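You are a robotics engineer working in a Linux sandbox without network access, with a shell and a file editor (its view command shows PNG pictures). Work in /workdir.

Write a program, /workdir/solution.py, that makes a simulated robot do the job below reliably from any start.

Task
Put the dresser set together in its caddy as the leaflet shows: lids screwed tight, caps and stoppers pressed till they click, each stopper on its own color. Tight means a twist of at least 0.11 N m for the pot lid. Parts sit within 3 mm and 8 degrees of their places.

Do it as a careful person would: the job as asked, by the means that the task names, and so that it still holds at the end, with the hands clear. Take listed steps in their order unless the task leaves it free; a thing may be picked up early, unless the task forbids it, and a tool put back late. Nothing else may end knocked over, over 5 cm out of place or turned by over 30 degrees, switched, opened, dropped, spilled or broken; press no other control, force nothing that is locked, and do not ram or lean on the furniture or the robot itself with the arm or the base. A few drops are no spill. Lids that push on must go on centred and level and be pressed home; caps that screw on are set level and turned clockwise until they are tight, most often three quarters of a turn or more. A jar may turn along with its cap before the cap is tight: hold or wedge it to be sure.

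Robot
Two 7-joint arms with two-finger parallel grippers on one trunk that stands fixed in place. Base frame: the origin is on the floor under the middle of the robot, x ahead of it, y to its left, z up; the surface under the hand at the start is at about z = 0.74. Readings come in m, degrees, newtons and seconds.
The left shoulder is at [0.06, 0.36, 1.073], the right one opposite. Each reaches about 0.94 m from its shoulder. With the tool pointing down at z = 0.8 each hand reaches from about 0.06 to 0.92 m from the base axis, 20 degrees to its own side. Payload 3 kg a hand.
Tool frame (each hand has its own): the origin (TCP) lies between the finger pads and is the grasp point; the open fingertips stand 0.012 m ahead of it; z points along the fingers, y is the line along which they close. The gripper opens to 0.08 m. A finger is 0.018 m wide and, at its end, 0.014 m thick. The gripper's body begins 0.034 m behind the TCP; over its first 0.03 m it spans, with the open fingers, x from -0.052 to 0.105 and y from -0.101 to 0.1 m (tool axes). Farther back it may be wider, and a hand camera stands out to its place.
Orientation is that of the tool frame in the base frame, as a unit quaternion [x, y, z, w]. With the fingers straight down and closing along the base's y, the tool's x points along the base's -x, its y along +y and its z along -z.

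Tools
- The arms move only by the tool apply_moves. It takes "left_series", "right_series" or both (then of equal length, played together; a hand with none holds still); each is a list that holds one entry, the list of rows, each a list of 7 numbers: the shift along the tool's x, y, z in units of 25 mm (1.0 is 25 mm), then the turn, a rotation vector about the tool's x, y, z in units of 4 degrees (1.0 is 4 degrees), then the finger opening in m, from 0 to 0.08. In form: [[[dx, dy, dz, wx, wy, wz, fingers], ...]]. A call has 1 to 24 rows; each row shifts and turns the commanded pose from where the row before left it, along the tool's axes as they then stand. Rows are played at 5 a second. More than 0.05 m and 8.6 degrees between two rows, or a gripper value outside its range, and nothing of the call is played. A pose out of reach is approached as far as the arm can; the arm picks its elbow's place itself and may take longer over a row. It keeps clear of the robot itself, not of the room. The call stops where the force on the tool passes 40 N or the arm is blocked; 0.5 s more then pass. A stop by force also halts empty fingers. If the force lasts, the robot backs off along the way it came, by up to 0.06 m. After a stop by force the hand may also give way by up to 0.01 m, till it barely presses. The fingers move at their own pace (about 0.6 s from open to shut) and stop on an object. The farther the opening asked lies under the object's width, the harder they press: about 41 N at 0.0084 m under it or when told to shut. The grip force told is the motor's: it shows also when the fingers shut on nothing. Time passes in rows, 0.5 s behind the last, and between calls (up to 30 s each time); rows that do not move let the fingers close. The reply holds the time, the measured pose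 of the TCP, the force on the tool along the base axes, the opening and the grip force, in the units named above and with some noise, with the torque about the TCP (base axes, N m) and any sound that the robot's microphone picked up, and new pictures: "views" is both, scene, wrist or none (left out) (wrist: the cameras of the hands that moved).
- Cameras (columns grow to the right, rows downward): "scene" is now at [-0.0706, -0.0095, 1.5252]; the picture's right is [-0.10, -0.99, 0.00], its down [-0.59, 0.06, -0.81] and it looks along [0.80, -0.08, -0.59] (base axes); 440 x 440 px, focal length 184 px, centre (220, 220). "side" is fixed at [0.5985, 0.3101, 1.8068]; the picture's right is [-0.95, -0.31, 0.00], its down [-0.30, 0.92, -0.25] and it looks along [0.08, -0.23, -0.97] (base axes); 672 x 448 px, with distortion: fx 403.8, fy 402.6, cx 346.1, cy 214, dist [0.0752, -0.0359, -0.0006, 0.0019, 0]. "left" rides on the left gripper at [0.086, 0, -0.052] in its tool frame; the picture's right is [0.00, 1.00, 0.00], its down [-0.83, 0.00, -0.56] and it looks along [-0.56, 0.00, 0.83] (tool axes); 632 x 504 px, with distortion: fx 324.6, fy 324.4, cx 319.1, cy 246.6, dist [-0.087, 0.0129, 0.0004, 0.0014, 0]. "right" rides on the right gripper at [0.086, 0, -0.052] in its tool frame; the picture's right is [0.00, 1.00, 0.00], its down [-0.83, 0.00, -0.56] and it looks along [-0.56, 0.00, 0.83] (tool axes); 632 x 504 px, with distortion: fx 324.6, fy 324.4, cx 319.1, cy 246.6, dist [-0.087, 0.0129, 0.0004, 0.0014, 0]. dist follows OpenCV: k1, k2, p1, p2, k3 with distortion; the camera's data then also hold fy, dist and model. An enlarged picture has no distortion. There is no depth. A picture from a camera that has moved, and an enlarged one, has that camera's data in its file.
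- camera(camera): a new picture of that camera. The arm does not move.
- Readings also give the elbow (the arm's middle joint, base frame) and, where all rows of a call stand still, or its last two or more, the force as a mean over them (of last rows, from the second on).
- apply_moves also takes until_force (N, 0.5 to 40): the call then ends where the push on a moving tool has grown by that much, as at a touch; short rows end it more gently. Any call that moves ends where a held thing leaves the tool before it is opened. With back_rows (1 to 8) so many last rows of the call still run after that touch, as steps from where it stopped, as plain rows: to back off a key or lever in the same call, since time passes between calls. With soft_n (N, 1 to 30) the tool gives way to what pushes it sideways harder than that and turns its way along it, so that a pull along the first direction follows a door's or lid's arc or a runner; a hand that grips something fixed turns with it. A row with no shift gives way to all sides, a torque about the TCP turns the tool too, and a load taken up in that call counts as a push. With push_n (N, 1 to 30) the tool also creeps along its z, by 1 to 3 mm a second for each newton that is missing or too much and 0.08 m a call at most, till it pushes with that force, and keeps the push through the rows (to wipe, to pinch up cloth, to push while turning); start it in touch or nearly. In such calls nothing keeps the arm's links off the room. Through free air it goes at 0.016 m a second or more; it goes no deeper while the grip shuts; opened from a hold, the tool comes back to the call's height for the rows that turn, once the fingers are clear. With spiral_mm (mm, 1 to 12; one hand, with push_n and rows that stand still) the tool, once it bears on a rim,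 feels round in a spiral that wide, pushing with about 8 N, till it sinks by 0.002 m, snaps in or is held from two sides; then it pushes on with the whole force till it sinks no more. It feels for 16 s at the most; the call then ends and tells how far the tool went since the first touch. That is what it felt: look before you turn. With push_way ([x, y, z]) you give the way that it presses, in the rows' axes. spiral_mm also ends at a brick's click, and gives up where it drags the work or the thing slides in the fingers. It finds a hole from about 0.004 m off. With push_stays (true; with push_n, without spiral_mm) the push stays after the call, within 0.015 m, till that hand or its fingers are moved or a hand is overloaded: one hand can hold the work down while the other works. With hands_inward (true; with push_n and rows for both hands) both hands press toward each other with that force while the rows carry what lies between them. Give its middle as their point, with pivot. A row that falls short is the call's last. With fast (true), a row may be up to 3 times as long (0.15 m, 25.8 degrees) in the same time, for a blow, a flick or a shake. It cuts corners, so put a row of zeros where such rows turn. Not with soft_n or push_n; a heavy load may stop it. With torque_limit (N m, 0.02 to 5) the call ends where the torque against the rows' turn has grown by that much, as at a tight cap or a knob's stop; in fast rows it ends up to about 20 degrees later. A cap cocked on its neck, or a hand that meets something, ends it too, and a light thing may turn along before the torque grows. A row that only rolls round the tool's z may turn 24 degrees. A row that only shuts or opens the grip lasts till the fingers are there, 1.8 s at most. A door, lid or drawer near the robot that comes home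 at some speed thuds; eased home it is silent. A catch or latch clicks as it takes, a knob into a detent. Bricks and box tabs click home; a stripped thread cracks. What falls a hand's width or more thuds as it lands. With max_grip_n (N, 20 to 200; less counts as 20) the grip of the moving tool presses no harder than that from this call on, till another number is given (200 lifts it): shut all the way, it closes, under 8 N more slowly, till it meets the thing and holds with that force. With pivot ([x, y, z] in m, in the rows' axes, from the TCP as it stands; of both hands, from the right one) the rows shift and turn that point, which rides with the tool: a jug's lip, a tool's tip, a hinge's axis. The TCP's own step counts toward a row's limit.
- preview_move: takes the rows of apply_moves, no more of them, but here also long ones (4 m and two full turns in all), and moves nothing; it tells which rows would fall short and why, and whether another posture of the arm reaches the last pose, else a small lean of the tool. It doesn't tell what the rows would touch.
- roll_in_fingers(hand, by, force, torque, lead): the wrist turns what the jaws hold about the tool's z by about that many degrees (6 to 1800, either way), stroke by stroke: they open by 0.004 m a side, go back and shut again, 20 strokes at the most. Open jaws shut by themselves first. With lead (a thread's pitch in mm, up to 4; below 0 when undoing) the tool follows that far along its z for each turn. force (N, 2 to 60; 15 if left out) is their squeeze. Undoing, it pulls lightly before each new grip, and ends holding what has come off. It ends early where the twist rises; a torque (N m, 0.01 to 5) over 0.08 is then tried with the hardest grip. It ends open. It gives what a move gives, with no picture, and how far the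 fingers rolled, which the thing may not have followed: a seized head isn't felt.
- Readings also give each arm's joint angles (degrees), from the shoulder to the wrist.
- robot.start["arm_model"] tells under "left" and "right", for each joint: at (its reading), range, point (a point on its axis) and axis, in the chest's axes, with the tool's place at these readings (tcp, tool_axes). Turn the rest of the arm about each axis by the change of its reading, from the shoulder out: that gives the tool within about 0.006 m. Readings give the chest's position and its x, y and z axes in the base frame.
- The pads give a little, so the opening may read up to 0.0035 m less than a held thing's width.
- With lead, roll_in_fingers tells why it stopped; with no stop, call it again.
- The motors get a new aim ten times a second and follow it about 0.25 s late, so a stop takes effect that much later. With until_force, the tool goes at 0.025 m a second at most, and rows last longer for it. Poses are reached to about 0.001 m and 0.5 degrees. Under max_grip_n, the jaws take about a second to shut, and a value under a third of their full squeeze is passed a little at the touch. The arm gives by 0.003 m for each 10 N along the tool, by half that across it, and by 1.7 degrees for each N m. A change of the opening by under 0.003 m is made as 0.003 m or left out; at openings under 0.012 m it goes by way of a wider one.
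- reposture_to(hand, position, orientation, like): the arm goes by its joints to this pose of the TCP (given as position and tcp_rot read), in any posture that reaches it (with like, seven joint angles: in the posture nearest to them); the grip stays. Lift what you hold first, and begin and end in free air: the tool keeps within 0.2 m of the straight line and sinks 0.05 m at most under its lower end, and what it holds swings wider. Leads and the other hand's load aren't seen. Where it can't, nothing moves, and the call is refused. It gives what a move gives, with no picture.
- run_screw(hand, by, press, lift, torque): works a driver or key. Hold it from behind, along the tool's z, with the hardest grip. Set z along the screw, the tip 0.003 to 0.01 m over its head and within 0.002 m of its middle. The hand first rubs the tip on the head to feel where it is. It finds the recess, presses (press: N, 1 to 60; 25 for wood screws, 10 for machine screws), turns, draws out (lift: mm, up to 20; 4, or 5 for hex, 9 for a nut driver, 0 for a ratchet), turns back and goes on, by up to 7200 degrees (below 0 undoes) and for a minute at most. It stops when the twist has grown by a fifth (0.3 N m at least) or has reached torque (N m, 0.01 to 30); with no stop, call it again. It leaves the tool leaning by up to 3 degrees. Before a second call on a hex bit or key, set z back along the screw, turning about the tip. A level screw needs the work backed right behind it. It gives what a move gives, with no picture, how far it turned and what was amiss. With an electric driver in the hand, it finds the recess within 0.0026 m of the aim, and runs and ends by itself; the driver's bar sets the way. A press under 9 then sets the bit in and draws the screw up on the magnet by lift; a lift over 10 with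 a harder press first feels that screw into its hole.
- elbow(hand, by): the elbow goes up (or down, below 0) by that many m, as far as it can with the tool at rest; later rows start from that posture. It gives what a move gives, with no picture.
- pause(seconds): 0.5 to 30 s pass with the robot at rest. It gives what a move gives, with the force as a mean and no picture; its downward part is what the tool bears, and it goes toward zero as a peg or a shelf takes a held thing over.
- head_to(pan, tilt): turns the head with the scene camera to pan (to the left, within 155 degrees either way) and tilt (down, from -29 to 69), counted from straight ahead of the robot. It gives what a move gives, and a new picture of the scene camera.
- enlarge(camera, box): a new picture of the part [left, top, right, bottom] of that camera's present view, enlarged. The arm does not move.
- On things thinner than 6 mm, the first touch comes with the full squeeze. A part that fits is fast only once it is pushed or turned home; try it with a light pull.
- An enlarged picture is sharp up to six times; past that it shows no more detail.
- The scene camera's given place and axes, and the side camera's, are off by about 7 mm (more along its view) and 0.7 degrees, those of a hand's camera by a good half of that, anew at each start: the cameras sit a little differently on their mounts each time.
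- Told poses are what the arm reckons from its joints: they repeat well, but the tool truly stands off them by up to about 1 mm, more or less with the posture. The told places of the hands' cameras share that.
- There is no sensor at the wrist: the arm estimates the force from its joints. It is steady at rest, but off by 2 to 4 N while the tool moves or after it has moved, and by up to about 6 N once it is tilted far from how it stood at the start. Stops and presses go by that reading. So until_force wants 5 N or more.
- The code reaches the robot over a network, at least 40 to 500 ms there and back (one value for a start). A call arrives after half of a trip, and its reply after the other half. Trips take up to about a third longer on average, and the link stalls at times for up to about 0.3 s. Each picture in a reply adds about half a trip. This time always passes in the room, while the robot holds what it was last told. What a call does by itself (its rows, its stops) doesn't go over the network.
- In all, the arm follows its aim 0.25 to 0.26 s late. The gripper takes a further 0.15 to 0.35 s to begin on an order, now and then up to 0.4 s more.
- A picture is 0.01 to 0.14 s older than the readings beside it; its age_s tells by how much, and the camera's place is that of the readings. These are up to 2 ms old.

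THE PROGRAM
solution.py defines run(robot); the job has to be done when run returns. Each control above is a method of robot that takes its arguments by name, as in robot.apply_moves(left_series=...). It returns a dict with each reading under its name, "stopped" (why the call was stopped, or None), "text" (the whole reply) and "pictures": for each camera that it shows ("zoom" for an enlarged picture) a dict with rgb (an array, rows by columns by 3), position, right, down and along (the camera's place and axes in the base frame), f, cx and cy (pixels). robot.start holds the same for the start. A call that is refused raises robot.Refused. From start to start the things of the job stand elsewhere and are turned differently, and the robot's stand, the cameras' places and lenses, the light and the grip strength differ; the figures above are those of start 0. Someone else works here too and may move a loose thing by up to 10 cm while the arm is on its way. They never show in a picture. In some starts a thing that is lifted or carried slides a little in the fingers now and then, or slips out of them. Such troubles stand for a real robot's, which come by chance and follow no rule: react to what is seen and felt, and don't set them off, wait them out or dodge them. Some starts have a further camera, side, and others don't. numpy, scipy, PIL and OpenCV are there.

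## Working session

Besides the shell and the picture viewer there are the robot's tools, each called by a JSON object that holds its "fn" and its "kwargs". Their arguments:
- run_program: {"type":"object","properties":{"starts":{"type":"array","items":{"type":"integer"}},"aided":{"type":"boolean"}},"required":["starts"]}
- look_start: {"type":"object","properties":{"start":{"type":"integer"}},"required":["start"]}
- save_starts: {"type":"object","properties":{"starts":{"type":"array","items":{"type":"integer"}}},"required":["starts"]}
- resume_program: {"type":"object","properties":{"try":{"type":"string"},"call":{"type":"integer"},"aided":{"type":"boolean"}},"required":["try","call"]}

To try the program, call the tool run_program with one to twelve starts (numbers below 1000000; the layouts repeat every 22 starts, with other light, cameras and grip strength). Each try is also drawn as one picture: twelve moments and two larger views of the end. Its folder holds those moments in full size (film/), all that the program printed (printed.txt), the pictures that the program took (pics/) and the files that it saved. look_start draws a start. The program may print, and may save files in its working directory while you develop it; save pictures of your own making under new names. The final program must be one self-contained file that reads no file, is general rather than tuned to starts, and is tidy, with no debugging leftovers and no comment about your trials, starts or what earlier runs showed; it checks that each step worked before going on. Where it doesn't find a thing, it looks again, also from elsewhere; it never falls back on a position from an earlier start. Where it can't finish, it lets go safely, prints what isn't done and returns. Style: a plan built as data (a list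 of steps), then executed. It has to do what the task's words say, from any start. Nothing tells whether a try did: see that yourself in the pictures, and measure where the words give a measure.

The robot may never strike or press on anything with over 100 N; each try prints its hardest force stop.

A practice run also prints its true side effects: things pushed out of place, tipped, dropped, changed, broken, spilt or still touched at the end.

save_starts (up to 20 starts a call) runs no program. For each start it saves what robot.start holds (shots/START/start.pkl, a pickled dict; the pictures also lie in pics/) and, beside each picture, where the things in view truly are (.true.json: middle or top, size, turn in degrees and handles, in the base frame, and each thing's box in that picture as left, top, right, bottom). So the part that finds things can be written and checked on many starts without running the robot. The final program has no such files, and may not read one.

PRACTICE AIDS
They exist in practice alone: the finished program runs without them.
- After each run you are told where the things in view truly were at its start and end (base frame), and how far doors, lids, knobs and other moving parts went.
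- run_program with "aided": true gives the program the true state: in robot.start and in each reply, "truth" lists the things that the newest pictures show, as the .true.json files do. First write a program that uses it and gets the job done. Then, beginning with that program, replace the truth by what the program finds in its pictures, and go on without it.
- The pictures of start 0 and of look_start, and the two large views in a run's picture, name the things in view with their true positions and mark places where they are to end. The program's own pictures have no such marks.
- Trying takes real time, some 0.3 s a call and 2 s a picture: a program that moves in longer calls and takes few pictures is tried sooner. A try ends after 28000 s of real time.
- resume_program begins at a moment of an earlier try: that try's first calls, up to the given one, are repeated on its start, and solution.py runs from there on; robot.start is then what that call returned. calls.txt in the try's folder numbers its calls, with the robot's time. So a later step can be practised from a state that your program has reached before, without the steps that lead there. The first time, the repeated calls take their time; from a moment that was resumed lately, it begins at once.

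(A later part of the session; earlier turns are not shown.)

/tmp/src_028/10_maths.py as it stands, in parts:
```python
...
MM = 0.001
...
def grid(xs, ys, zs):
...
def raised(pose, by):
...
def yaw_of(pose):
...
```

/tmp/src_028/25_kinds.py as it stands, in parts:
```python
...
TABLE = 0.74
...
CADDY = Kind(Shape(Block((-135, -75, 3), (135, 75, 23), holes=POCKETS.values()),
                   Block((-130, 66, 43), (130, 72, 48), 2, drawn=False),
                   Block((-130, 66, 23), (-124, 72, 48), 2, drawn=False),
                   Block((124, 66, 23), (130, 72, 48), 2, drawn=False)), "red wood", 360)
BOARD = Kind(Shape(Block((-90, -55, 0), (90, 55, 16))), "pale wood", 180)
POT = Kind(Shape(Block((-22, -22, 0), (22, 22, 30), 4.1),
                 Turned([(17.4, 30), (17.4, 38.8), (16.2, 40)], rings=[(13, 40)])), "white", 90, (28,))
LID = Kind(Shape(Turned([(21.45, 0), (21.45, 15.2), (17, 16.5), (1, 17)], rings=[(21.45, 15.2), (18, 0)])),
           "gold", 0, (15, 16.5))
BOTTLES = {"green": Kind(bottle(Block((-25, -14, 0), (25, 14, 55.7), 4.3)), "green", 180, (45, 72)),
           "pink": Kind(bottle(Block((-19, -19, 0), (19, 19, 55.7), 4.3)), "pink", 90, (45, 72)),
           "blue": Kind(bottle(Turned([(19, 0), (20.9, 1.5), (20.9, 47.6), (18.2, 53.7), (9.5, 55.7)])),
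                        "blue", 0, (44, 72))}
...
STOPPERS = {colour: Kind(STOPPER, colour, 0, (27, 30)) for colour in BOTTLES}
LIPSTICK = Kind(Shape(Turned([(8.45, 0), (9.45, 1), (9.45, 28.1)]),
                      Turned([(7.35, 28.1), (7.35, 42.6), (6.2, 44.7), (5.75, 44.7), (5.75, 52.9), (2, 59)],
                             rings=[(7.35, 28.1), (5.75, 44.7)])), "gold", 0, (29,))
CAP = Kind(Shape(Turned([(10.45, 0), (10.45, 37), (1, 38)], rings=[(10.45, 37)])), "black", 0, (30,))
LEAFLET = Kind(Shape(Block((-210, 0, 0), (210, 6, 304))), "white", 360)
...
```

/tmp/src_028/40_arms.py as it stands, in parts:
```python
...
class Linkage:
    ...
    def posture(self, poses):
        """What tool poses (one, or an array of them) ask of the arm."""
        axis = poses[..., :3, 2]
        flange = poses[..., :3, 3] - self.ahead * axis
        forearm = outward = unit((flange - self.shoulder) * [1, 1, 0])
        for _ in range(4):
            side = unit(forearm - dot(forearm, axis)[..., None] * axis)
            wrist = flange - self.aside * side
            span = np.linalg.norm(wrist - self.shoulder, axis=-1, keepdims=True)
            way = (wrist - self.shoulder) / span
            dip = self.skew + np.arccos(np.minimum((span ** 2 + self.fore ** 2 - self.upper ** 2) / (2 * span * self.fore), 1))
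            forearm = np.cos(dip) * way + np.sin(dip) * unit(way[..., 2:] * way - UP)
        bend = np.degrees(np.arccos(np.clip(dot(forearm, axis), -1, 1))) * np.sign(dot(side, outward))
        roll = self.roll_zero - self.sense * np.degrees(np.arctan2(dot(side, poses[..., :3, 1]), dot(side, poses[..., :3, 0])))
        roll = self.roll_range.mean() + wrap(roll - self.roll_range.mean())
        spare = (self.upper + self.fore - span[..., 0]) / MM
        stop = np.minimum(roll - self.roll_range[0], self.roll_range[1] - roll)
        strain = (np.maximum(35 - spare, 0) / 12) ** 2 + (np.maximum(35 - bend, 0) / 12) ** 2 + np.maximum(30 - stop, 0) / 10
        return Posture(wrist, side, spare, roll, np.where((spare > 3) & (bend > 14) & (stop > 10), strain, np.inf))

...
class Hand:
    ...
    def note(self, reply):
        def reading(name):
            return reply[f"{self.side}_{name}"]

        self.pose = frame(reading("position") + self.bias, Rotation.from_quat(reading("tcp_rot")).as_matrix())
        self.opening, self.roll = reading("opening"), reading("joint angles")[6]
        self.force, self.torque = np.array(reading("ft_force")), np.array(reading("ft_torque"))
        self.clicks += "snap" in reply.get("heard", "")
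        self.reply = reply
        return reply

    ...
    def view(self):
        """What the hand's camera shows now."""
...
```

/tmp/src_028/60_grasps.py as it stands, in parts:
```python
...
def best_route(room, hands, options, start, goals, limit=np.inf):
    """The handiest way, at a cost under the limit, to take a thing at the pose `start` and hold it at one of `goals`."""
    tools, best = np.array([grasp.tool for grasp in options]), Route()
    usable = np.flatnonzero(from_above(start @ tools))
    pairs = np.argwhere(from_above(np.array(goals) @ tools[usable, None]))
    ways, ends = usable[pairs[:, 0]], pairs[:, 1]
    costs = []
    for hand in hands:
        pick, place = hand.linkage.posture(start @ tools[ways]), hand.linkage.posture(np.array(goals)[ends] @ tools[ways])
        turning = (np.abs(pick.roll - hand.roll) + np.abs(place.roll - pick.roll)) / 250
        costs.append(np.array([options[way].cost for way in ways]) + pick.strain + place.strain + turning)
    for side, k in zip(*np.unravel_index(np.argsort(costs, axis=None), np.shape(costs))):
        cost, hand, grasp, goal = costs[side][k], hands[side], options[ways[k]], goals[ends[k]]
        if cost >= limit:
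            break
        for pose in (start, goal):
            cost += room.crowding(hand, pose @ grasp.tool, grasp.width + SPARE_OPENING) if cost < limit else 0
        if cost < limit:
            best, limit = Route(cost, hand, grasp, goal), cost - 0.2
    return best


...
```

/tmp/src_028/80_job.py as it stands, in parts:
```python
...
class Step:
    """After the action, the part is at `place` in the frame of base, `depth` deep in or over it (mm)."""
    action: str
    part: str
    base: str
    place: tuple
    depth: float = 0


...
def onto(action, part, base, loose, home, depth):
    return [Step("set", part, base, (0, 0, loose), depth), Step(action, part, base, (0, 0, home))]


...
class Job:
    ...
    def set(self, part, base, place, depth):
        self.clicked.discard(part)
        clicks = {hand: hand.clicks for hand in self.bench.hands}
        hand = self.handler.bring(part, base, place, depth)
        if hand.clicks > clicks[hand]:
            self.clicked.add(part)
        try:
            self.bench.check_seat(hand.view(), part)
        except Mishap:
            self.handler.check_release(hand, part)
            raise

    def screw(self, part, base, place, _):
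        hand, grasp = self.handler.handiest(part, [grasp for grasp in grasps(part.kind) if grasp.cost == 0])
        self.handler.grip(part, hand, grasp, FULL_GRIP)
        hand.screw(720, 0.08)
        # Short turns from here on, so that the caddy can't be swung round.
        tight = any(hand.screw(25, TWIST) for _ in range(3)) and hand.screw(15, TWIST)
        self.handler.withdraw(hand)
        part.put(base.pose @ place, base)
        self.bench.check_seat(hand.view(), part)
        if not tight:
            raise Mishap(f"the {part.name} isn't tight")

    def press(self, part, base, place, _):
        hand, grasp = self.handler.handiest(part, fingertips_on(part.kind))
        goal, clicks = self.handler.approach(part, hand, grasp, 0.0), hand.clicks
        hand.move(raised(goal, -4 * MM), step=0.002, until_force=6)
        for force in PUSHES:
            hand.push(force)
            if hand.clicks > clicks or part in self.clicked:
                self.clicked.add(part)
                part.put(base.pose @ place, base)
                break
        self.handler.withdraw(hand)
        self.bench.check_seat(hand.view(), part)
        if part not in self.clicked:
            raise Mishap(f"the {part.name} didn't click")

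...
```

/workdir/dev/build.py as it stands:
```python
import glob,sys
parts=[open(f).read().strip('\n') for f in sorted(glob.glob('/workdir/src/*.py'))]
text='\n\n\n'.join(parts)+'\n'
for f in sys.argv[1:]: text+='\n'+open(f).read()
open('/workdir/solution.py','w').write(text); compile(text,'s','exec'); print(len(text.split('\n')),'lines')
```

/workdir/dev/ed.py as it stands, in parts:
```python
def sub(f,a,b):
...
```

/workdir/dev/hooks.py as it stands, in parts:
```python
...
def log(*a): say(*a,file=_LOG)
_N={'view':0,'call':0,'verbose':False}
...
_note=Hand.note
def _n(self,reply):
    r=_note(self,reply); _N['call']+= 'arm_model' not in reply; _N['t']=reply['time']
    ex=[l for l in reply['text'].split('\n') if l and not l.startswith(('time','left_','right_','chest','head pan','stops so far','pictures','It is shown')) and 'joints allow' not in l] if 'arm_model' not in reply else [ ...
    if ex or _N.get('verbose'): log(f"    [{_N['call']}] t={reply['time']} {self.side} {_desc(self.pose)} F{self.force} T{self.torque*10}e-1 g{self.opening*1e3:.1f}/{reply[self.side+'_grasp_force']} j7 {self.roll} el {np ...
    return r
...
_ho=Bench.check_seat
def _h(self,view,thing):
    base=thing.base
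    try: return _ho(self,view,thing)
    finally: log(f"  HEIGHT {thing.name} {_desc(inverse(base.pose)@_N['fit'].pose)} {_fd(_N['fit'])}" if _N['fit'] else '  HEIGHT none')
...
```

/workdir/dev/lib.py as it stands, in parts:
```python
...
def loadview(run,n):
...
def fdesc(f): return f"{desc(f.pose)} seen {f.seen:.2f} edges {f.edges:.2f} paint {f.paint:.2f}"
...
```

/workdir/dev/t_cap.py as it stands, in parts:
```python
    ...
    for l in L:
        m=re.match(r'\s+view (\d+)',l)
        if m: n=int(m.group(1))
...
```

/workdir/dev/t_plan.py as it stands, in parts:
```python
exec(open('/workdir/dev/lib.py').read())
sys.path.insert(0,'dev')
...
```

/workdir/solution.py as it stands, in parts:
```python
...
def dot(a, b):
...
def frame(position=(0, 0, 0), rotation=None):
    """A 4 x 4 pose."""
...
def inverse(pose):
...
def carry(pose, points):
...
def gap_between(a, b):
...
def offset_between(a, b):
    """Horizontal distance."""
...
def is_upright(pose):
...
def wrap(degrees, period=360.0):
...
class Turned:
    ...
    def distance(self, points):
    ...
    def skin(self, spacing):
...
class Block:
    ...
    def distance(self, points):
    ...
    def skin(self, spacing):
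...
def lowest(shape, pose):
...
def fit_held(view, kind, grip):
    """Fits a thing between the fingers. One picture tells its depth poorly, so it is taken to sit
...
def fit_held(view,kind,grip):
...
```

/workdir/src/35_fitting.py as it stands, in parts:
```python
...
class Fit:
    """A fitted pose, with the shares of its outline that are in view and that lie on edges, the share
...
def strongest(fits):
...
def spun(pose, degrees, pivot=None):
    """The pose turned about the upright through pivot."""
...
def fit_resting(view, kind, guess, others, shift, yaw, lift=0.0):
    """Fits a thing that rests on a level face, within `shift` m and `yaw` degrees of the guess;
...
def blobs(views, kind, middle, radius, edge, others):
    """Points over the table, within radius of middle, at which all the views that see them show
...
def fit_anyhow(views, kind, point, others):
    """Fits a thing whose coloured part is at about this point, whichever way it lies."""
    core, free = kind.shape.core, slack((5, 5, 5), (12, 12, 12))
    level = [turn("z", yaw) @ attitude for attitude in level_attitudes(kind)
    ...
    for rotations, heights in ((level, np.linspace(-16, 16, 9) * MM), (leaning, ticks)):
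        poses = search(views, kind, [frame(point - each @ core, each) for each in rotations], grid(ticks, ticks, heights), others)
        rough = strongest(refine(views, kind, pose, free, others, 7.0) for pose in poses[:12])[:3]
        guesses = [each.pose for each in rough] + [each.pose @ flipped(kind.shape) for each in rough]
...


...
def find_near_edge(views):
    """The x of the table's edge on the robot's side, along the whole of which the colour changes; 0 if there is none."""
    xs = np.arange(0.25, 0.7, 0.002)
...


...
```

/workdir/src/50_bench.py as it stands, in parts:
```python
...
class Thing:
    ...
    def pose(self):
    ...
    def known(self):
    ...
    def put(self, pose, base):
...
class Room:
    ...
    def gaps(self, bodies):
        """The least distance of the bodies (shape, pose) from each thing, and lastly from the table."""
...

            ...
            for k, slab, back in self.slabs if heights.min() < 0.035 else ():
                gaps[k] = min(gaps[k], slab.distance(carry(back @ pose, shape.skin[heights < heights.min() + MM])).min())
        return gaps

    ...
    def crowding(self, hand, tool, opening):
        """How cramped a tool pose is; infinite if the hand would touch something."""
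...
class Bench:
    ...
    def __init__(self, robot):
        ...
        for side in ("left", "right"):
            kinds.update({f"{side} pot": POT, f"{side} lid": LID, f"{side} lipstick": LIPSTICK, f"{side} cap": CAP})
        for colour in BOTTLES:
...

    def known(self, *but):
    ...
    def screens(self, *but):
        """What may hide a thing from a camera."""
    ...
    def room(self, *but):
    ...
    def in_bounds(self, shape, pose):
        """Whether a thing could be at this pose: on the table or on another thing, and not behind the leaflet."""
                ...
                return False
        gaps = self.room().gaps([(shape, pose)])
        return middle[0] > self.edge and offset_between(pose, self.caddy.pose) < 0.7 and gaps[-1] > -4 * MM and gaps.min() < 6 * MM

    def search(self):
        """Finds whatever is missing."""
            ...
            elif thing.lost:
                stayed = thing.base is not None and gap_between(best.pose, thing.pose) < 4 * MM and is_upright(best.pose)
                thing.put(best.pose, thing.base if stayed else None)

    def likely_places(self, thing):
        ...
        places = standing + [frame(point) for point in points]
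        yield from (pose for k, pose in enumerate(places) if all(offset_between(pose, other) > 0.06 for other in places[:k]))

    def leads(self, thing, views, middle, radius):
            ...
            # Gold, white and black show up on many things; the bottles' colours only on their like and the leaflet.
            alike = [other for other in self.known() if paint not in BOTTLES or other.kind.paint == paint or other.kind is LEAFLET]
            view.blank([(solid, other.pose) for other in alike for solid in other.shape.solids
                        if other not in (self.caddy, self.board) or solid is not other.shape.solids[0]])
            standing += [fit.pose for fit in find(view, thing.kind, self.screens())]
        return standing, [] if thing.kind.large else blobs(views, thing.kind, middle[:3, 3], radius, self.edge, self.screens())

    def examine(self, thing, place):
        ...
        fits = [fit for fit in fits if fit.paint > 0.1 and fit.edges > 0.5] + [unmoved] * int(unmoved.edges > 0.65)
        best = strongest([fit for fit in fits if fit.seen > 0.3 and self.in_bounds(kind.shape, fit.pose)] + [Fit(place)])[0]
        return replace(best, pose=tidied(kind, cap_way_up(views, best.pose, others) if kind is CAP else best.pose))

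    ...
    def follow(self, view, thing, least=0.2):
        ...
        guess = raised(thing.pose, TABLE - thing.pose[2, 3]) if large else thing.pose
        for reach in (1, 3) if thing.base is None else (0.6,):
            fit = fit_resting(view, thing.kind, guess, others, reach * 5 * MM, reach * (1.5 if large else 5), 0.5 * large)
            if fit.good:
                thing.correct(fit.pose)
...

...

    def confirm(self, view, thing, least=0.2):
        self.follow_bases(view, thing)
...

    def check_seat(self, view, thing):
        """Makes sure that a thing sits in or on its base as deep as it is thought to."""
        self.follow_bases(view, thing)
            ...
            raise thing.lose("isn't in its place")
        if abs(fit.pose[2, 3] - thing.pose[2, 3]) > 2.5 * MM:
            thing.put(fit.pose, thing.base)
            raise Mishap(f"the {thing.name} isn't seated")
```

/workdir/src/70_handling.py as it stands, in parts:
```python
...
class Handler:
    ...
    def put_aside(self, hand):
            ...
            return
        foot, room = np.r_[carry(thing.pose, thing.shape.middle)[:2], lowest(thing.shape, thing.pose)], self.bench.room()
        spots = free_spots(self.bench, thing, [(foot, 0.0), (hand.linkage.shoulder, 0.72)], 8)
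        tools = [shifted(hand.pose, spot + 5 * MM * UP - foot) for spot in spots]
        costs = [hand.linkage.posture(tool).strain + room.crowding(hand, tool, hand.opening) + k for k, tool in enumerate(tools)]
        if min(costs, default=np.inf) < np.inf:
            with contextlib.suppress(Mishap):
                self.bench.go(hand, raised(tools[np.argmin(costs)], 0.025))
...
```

```bash
cd /workdir; cat > dev/screws.py <<'E'
import glob,re,sys
for f in sorted(glob.glob('/workdir/runs/*/log.txt')):
    if int(f.split('/')[-2][:3])<int(sys.argv[1]): continue
    t=open(f).read(); out=[]
    for seg in re.split(r'\n(?======)',t):
        if not seg.startswith('===== screw'): continue
        y=[float(a) for a in re.findall(r'(?:follow caddy d=.*?|EXAMINE caddy.*?)-> \([^|]*\|([-\d.]+),',seg)]
        r=re.findall(r"fingers rolled: ([\d.]+)', 'strokes: \d+'(?:, 'stopped: (\w+ \w+))?",seg)
        out.append(f"{'/'.join(a.split('.')[0]+('' if b=='the twist' else '!') for a,b in r)} d{y[-1]-y[1]:+.1f}" if len(y)>2 else '?')
    if out: print(f.split('/')[-2],' | '.join(out))
E
python dev/screws.py 0 | tail -75
```

```text
010_start6 519/2 d-0.7 | 536/2 d-0.8
012_start0 483/10/1 d-0.1 | 498/9/2 d-0.1
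012_start1 508/9/2 d-0.9 | 503/10/1 d-0.1
012_start2 499/10/2 d+0.0 | 505/10/1 d+0.0
012_start3 508/10/2 d+0.1 | 493/10/2 d+0.0
012_start4 503/10/2 d+0.1 | 524/10/2 d+0.0
012_start5 503/15/2 d+0.0 | 520/8/1 d-0.1
013_start1 493/10/2 d-0.2 | 523/9/2 d-0.2
013_start10 493/9/2 d+0.0 | 492/10/2 d+0.1
013_start2 508/2/1 d-0.1 | 505/9/2 d-0.2
013_start7 501/10/1 d+0.0
013_start8 518/10/1 d-0.4 | 495/10/2 d-0.2
013_start9 493/9/6 d+0.1 | 499/14/1 d-0.1
015_start4 517/15/6 d-5.0 | 493/10/2 d-1.1
016_start11 493/10/2 d+0.0 | 504/2/2 d-3.3
016_start12 503/10/1 d-0.4 | 492/9/1 d+0.0
016_start13 492/9/1 d-0.3 | 514/9/5 d-0.1
016_start15 493/10/1 d-0.3 | 504/9/2 d-3.4
016_start16 508/10/1 d-2.3 | 514/9/2 d-0.1
016_start17 483/9/2 d-0.1 | 515/10/2 d-0.1
016_start18 499/10/1 d-0.3 | 504/9/1 d-0.2
016_start19 521/2/2 d+0.0 | 495/10/6 d-0.1
016_start20 518/9/6 d+0.3 | 523/10/2 d+0.0
016_start21 520/9/1 d+0.0 | 517/9/2 d+0.0
018_start0 515/14/2 d-1.1
020_start2 508/10/2 d-0.3 | 519/15/2 d-2.5
020_start5 518/14/2 d-0.3 | 505/9/2 d-0.5
021_start18 515/9/2 d-0.2 | 525/2/2 d-0.2
021_start9 493/14/6 d+0.1 | 509/9/2 d-0.2
022_start18 499/10/2 d-1.3 | 505/1/1 d+0.0
022_start9 493/9/2 d+0.0 | 485/9/2 d-0.1
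023_start10 491/14/2 d-6.4 | 493/9/2 d+0.0
023_start13 492/10/2 d-1.7 | 524/10/1 d-0.2
023_start6 488/10/2 d-0.1 | 507/9/2 d-10.3 | 2/2/2 d-1.9 | 3/2/2 d-2.2 | 2/2/2 d-0.4
028_start22 525/9/2 d-8.7 | 3/2/1 d-5.2 | 514/10/2 d-0.1
028_start23 483/9/2 d-0.1 | 515/14/2 d+0.1
028_start24 515/2/2 d+0.0 | 505/2/2 d-0.1
028_start25 493/9/2 d+0.0 | 501/9/1 d+0.1
028_start26 503/14/1 d-0.6 | 524/9/1 d+0.1
028_start27 483/9/2 d+0.1 | 500/10/2 d-0.1
028_start28 496/10/2 d-0.1 | 483/9/1 d+0.0
028_start29 485/9/2 d+0.0 | 517/10/2 d-5.8
028_start30 520/9/2 d+0.0 | 525/9/2 d-0.3
028_start31 493/10/2 d-0.2 | 484/9/2 d-0.1
028_start32 503/14/2 d-0.2 | 497/10/2 d+0.0
```

```bash
cd /workdir; cat > /tmp/e.py <<'E'
exec(open('/workdir/dev/ed.py').read())
sub('50_bench.py','''    def confirm(self, view, thing, least=0.2):''','''    def follow_turn(self, view, pivot):
        """Finds out how far the caddy has gone along with a clockwise turn about pivot."""
        poses = [spun(self.caddy.pose, -angle, pivot) for angle in np.arange(0, 18, 0.25)]
        ticks = np.arange(-2, 3) * MM
        self.caddy.put(search([view], CADDY, poses, grid(ticks, ticks, [0]), self.screens(self.caddy))[0], None)

    def confirm(self, view, thing, least=0.2):''')
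sub('50_bench.py','''    def check_seat(self, view, thing):
        """Makes sure that a thing sits in or on its base as deep as it is thought to."""''','''    def check_seat(self, view, thing, depth):
        """Makes sure that a thing sits where it is thought to, `depth` deep in or over its base."""''')
sub('50_bench.py','> 2.5 * MM:\n            thing.put(fit.pose, thing.base)','> min(depth / 2, 4.5 * MM):\n            thing.put(fit.pose, thing.base)')
sub('80_job.py','Step(action, part, base, (0, 0, home))]','Step(action, part, base, (0, 0, home), depth)]')
sub('80_job.py','    depth: float = 0\n','    depth: float\n')
sub('80_job.py','self.bench.check_seat(hand.view(), part)\n        except','self.bench.check_seat(hand.view(), part, depth)\n        except')
sub('80_job.py','def screw(self, part, base, place, _):','def screw(self, part, base, place, depth):')
sub('80_job.py','def press(self, part, base, place, _):','def press(self, part, base, place, depth):')
sub('80_job.py','''        self.bench.check_seat(hand.view(), part)
        if not tight:''','''        view = hand.view()
        self.bench.follow_turn(view, part.pose[:3, 3])
        self.bench.check_seat(view, part, depth)
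        if not tight:''')
sub('80_job.py','''        self.bench.check_seat(hand.view(), part)
        if part not in''','''        self.bench.check_seat(hand.view(), part, depth)
        if part not in''')
sub('/workdir/dev/hooks.py','def _h(self,view,thing):\n    base=thing.base\n    try: return _ho(self,view,thing)','def _h(self,view,thing,depth):\n    base=thing.base\n    try: return _ho(self,view,thing,depth)')
E
python /tmp/e.py
cat > dev/t_turn.py <<'E'
exec(open('/workdir/dev/lib.py').read())
import re
KINDS={"caddy": CADDY, "board": BOARD, "leaflet": LEAFLET}
for side in ("left", "right"): KINDS.update({f"{side} pot": POT, f"{side} lid": LID, f"{side} lipstick": LIPSTICK, f"{side} cap": CAP})
for c in BOTTLES: KINDS.update({f"{c} bottle": BOTTLES[c], f"{c} stopper": STOPPERS[c]})
for f in sorted(glob.glob('/workdir/runs/0[12][35-8]*/log.txt')):
    run=f.split('/')[-2]; t=open(f).read()
    for seg in re.split(r'\n(?======)',t):
        if not seg.startswith('===== screw') or 'rolled' not in seg: continue
        name=' '.join(seg.split()[2:4]); m=re.search(r'    view (\d+)',seg[seg.rindex('rolled'):])
        if not m or not os.path.exists(f'/workdir/runs/{run}/v{int(m[1]):03d}.pkl'): continue
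        v=loadview(run,int(m[1])); st=v.d['state']
        cad=st['caddy'][0]; others=[(KINDS[n].shape,p) for n,(p,b,l) in st.items() if n!='caddy' and not l]
        t0=time.time()
        poses=[spun(cad,-a,st[name][0][:3,3]) for a in np.arange(0,18,.25)]; ticks=np.arange(-2,3)*MM
        p=search([v],CADDY,poses,grid(ticks,ticks,[0]),others)[0]; dt=time.time()-t0
        fit=fit_resting(v,CADDY,raised(p,TABLE-p[2,3]),others,5*MM,1.5,0.5)
        y=[float(a) for a in re.findall(r'(?:follow caddy d=.*?|EXAMINE caddy.*?)-> \([^|]*\|([-\d.]+),',seg)]
        if abs(yaw_of(p)-yaw_of(cad))>0.6 or not fit.good or abs(y[-1]-y[1])>.6: print(run,name,m[1],f"{yaw_of(p)-yaw_of(cad):+.2f} {yaw_of(fit.pose)-yaw_of(cad):+.2f} was {y[-1]-y[1]:+.1f}",fdesc(fit),fit.good,f"{dt:.1f}s")
E
python dev/t_turn.py
```

```text
015_start4 left lid 39 -5.25 -5.04 was -5.0 (724.1,-18.9,740.0|-115.5,0.0) seen 0.61 edges 0.81 paint 0.16 True 0.4s
015_start4 right lid 51 -1.00 -1.14 was -1.1 (725.3,-19.8,739.9|-116.7,0.0) seen 0.49 edges 0.99 paint 0.79 True 0.4s
016_start11 right lid 48 -3.25 -3.35 was -3.3 (777.9,-49.5,740.2|-86.5,0.0) seen 0.70 edges 0.95 paint 0.74 True 0.5s
016_start15 right lid 44 -3.25 -3.46 was -3.4 (778.5,10.9,740.4|-108.8,0.0) seen 0.76 edges 0.87 paint 0.73 True 0.5s
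016_start16 left lid 38 -2.25 -2.31 was -2.3 (760.4,24.5,739.4|-92.7,0.0) seen 0.50 edges 0.89 paint 0.29 True 0.3s
016_start18 left lid 36 -0.75 -0.32 was -0.3 (756.4,-41.9,740.2|-80.0,0.0) seen 0.39 edges 1.00 paint 0.80 True 0.3s
018_start0 left lid 78 -1.25 -1.16 was -1.1 (758.9,10.2,739.5|-116.5,0.0) seen 0.66 edges 0.96 paint 0.79 True 0.4s
023_start10 left lid 46 -6.50 -6.39 was -6.4 (745.8,-6.3,739.9|-114.7,0.0) seen 0.67 edges 0.91 paint 0.24 True 0.4s
023_start13 left lid 34 -1.75 -1.71 was -1.7 (786.5,-38.7,740.1|-101.5,0.0) seen 0.52 edges 0.89 paint 0.19 True 0.4s
023_start6 right lid 61 -10.50 -10.27 was -10.3 (755.5,-35.2,740.0|-75.4,0.0) seen 0.57 edges 0.95 paint 0.88 True 0.4s
023_start6 right lid 67 -1.50 -1.87 was -1.9 (757.6,-35.3,740.1|-77.3,0.0) seen 0.77 edges 0.92 paint 0.72 True 0.4s
023_start6 right lid 73 -2.25 -2.13 was -2.2 (760.6,-35.3,740.0|-79.4,0.0) seen 0.77 edges 0.93 paint 0.73 True 0.4s
028_start22 left lid 48 -8.75 -8.66 was -8.7 (746.5,11.9,740.1|-123.7,0.0) seen 0.76 edges 0.91 paint 0.48 True 0.4s
028_start22 left lid 54 -5.25 -5.21 was -5.2 (737.9,14.0,739.9|-128.9,0.0) seen 0.70 edges 0.91 paint 0.13 True 0.4s
028_start29 right lid 44 -5.75 -5.77 was -5.8 (751.8,-18.5,739.9|-79.6,0.0) seen 0.49 edges 0.87 paint 0.84 True 0.4s
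```

```bash
cd /workdir; cat > dev/t_held.py <<'E'
exec(open('/workdir/dev/lib.py').read())
v0=loadview('028_start26',94); grip=inverse(v0.tool)@v0.d['state']['pink stopper'][0]
for n in (94,95,96):
    v=loadview('028_start26',n); last=inverse(v.tool)@v.d['state']['pink stopper'][0]
    print(n,fdesc(fit_held(v,STOPPERS['pink'],grip,last)))
E
python dev/t_held.py; python dev/build.py; awk 'length>120{print FILENAME": "FNR": "length}' src/*.py; python -m pyflakes solution.py 2>&1 | head; which flake8 pylint ruff vulture
```

```text
94 (792.2,48.7,834.7|9.5,0.2) seen 0.67 edges 0.73 paint 0.32
95 (792.4,47.0,825.8|9.0,4.0) seen 0.66 edges 0.92 paint 0.32
96 (792.2,47.5,826.0|9.5,1.9) seen 0.66 edges 0.93 paint 0.29
1890 lines
src/35_fitting.py: 239: 130
src/35_fitting.py: 265: 121
src/40_arms.py: 75: 127
src/40_arms.py: 78: 127
src/40_arms.py: 82: 125
src/50_bench.py: 76: 121
src/50_bench.py: 293: 131
src/50_bench.py: 313: 121
src/50_bench.py: 322: 125
src/50_bench.py: 330: 131
src/50_bench.py: 334: 127
src/50_bench.py: 350: 124
src/50_bench.py: 376: 122
src/60_grasps.py: 108: 121
src/60_grasps.py: 115: 122
src/70_handling.py: 145: 121
src/70_handling.py: 148: 129
python3.13: No module named pyflakeswhich: no flake8 in (/usr/local/sbin:/usr/local/bin:/usr/sbin:/usr/bin:/sbin:/bin)
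which: no pylint in (/usr/local/sbin:/usr/local/bin:/usr/sbin:/usr/bin:/sbin:/bin)
which: no ruff in (/usr/local/sbin:/usr/local/bin:/usr/sbin:/usr/bin:/sbin:/bin)
which: no vulture in (/usr/local/sbin:/usr/local/bin:/usr/sbin:/usr/bin:/sbin:/bin)
```

```bash
cd /workdir; cat > /tmp/e.py <<'E'
exec(open('/workdir/dev/ed.py').read())
sub('35_fitting.py','''        poses = search(views, kind, [frame(point - each @ core, each) for each in rotations], grid(ticks, ticks, heights), others)
''','''        poses = [frame(point - each @ core, each) for each in rotations]
        poses = search(views, kind, poses, grid(ticks, ticks, heights), others)
''')
sub('35_fitting.py','''    """The x of the table's edge on the robot's side, along the whole of which the colour changes; 0 if there is none."""''',
'''    """The x of the table's edge on the robot's side, all along which the colour changes; 0 if none is seen."""''')
sub('40_arms.py','''            dip = self.skew + np.arccos(np.minimum((span ** 2 + self.fore ** 2 - self.upper ** 2) / (2 * span * self.fore), 1))
''','''            cosine = (span ** 2 + self.fore ** 2 - self.upper ** 2) / (2 * span * self.fore)
            dip = self.skew + np.arccos(np.minimum(cosine, 1))
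''')
sub('40_arms.py','''        roll = self.roll_zero - self.sense * np.degrees(np.arctan2(dot(side, poses[..., :3, 1]), dot(side, poses[..., :3, 0])))
        roll = self.roll_range.mean() + wrap(roll - self.roll_range.mean())
''','''        bearing = np.degrees(np.arctan2(dot(side, poses[..., :3, 1]), dot(side, poses[..., :3, 0])))
        roll = self.roll_range.mean() + wrap(self.roll_zero - self.sense * bearing - self.roll_range.mean())
''')
sub('40_arms.py','''        strain = (np.maximum(35 - spare, 0) / 12) ** 2 + (np.maximum(35 - bend, 0) / 12) ** 2 + np.maximum(30 - stop, 0) / 10
''','''        strain = (np.maximum(35 - spare, 0) ** 2 + np.maximum(35 - bend, 0) ** 2) / 144 + np.maximum(30 - stop, 0) / 10
''')
sub('50_bench.py','''                gaps[k] = min(gaps[k], slab.distance(carry(back @ pose, shape.skin[heights < heights.min() + MM])).min())
''','''                foot = shape.skin[heights < heights.min() + MM]
                gaps[k] = min(gaps[k], slab.distance(carry(back @ pose, foot)).min())
''')
sub('50_bench.py','''        gaps = self.room().gaps([(shape, pose)])
        return middle[0] > self.edge and offset_between(pose, self.caddy.pose) < 0.7 and gaps[-1] > -4 * MM and gaps.min() < 6 * MM
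''','''        gaps = self.room().gaps([(shape, pose)])
        resting = gaps[-1] > -4 * MM and gaps.min() < 6 * MM
        return resting and middle[0] > self.edge and offset_between(pose, self.caddy.pose) < 0.7
''')
sub('50_bench.py','''                stayed = thing.base is not None and gap_between(best.pose, thing.pose) < 4 * MM and is_upright(best.pose)
                thing.put(best.pose, thing.base if stayed else None)
''','''                stayed = thing.base is not None and gap_between(best.pose, thing.pose) < 4 * MM
                thing.put(best.pose, thing.base if stayed and is_upright(best.pose) else None)
''')
sub('50_bench.py','''        yield from (pose for k, pose in enumerate(places) if all(offset_between(pose, other) > 0.06 for other in places[:k]))
''','''        for k, pose in enumerate(places):
            if all(offset_between(pose, other) > 0.06 for other in places[:k]):
                yield pose
''')
sub('50_bench.py','''            alike = [other for other in self.known() if paint not in BOTTLES or other.kind.paint == paint or other.kind is LEAFLET]
''','''            alike = [other for other in self.known()
                     if paint not in BOTTLES or other.kind.paint == paint or other.kind is LEAFLET]
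''')
sub('50_bench.py','''        return standing, [] if thing.kind.large else blobs(views, thing.kind, middle[:3, 3], radius, self.edge, self.screens())
''','''        if thing.kind.large:
            return standing, []
        return standing, blobs(views, thing.kind, middle[:3, 3], radius, self.edge, self.screens())
''')
sub('50_bench.py','''        best = strongest([fit for fit in fits if fit.seen > 0.3 and self.in_bounds(kind.shape, fit.pose)] + [Fit(place)])[0]
''','''        fits = [fit for fit in fits if fit.seen > 0.3 and self.in_bounds(kind.shape, fit.pose)]
        best = strongest(fits + [Fit(place)])[0]
''')
sub('50_bench.py','''        for reach in (1, 3) if thing.base is None else (0.6,):
            fit = fit_resting(view, thing.kind, guess, others, reach * 5 * MM, reach * (1.5 if large else 5), 0.5 * large)
''','''        yaw, lift = (1.5, 0.5) if large else (5, 0)
        for reach in (1, 3) if thing.base is None else (0.6,):
            fit = fit_resting(view, thing.kind, guess, others, reach * 5 * MM, reach * yaw, lift)
''')
sub('60_grasps.py','''    ways, ends = usable[pairs[:, 0]], pairs[:, 1]
    costs = []
    for hand in hands:
        pick, place = hand.linkage.posture(start @ tools[ways]), hand.linkage.posture(np.array(goals)[ends] @ tools[ways])
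''','''    ways, ends = usable[pairs[:, 0]], pairs[:, 1]
    costs = []
    for hand in hands:
        pick, place = (hand.linkage.posture(poses @ tools[ways]) for poses in (start, np.array(goals)[ends]))
''')
sub('60_grasps.py','''    """The handiest way, at a cost under the limit, to take a thing at the pose `start` and hold it at one of `goals`."""''',
'''    """The handiest way, at a cost under the limit, to take a thing at the pose `start` and hold it at a goal."""''')
sub('70_handling.py','''        foot, room = np.r_[carry(thing.pose, thing.shape.middle)[:2], lowest(thing.shape, thing.pose)], self.bench.room()
''','''        room = self.bench.room()
        foot = np.r_[carry(thing.pose, thing.shape.middle)[:2], lowest(thing.shape, thing.pose)]
''')
sub('70_handling.py','''        costs = [hand.linkage.posture(tool).strain + room.crowding(hand, tool, hand.opening) + k for k, tool in enumerate(tools)]
''','''        costs = [hand.linkage.posture(tool).strain + room.crowding(hand, tool, hand.opening) + k
                 for k, tool in enumerate(tools)]
''')
E
python /tmp/e.py; awk 'length>120{print FILENAME": "FNR": "length}' src/*.py; python dev/build.py
cat > dev/unused.py <<'E'
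import ast,re,collections
s=open('/workdir/solution.py').read(); t=ast.parse(s)
words=collections.Counter(re.findall(r'\w+',s))
for n in ast.walk(t):
    if isinstance(n,(ast.FunctionDef,ast.ClassDef)) and words[n.name]<2 and not n.name.startswith('__'): print('unused def',n.name)
    if isinstance(n,ast.Name) and isinstance(n.ctx,ast.Store) and words[n.id]<2: print('unused name',n.id,n.lineno)
    if isinstance(n,ast.Attribute) and isinstance(n.ctx,ast.Store) and not any(isinstance(m,ast.Attribute) and m.attr==n.attr and isinstance(m.ctx,ast.Load) for m in ast.walk(t)): print('unused attr',n.attr,n.lineno)
    if isinstance(n,ast.FunctionDef):
        loads={m.id for m in ast.walk(n) if isinstance(m,ast.Name) and isinstance(m.ctx,ast.Load)}
        for a in n.args.args:
            if a.arg not in loads and a.arg not in('self','_'): print('unused arg',n.name,a.arg)
        for m in ast.walk(n):
            if isinstance(m,ast.Name) and isinstance(m.ctx,ast.Store) and m.id not in loads and m.id!='_': print('unused local',n.name,m.id)
E
python dev/unused.py
```

```text
1903 lines
unused local cap_way_up shade
unused local cap_way_up shade
unused def run
unused attr force 893
unused attr torque 893
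```

```bash
cd /workdir; cat > /tmp/e.py <<'E'
exec(open('/workdir/dev/ed.py').read())
sub('40_arms.py','''        self.force, self.torque = np.array(reading("ft_force")), np.array(reading("ft_torque"))
''','')
sub('/workdir/dev/hooks.py',"    r=_note(self,reply); _N['call']","    self.force,self.torque=np.array(reply[self.side+'_ft_force']),np.array(reply[self.side+'_ft_torque'])\n    r=_note(self,reply); _N['call']")
E
python /tmp/e.py; grep -n "\.force\|\.torque" src/*.py; python dev/build.py dev/hooks.py; cp -r src /tmp/src_029; df -h /workdir | tail -1
```

```text
2010 lines
/dev/vda        252G  7.3G   74G   9% /
```

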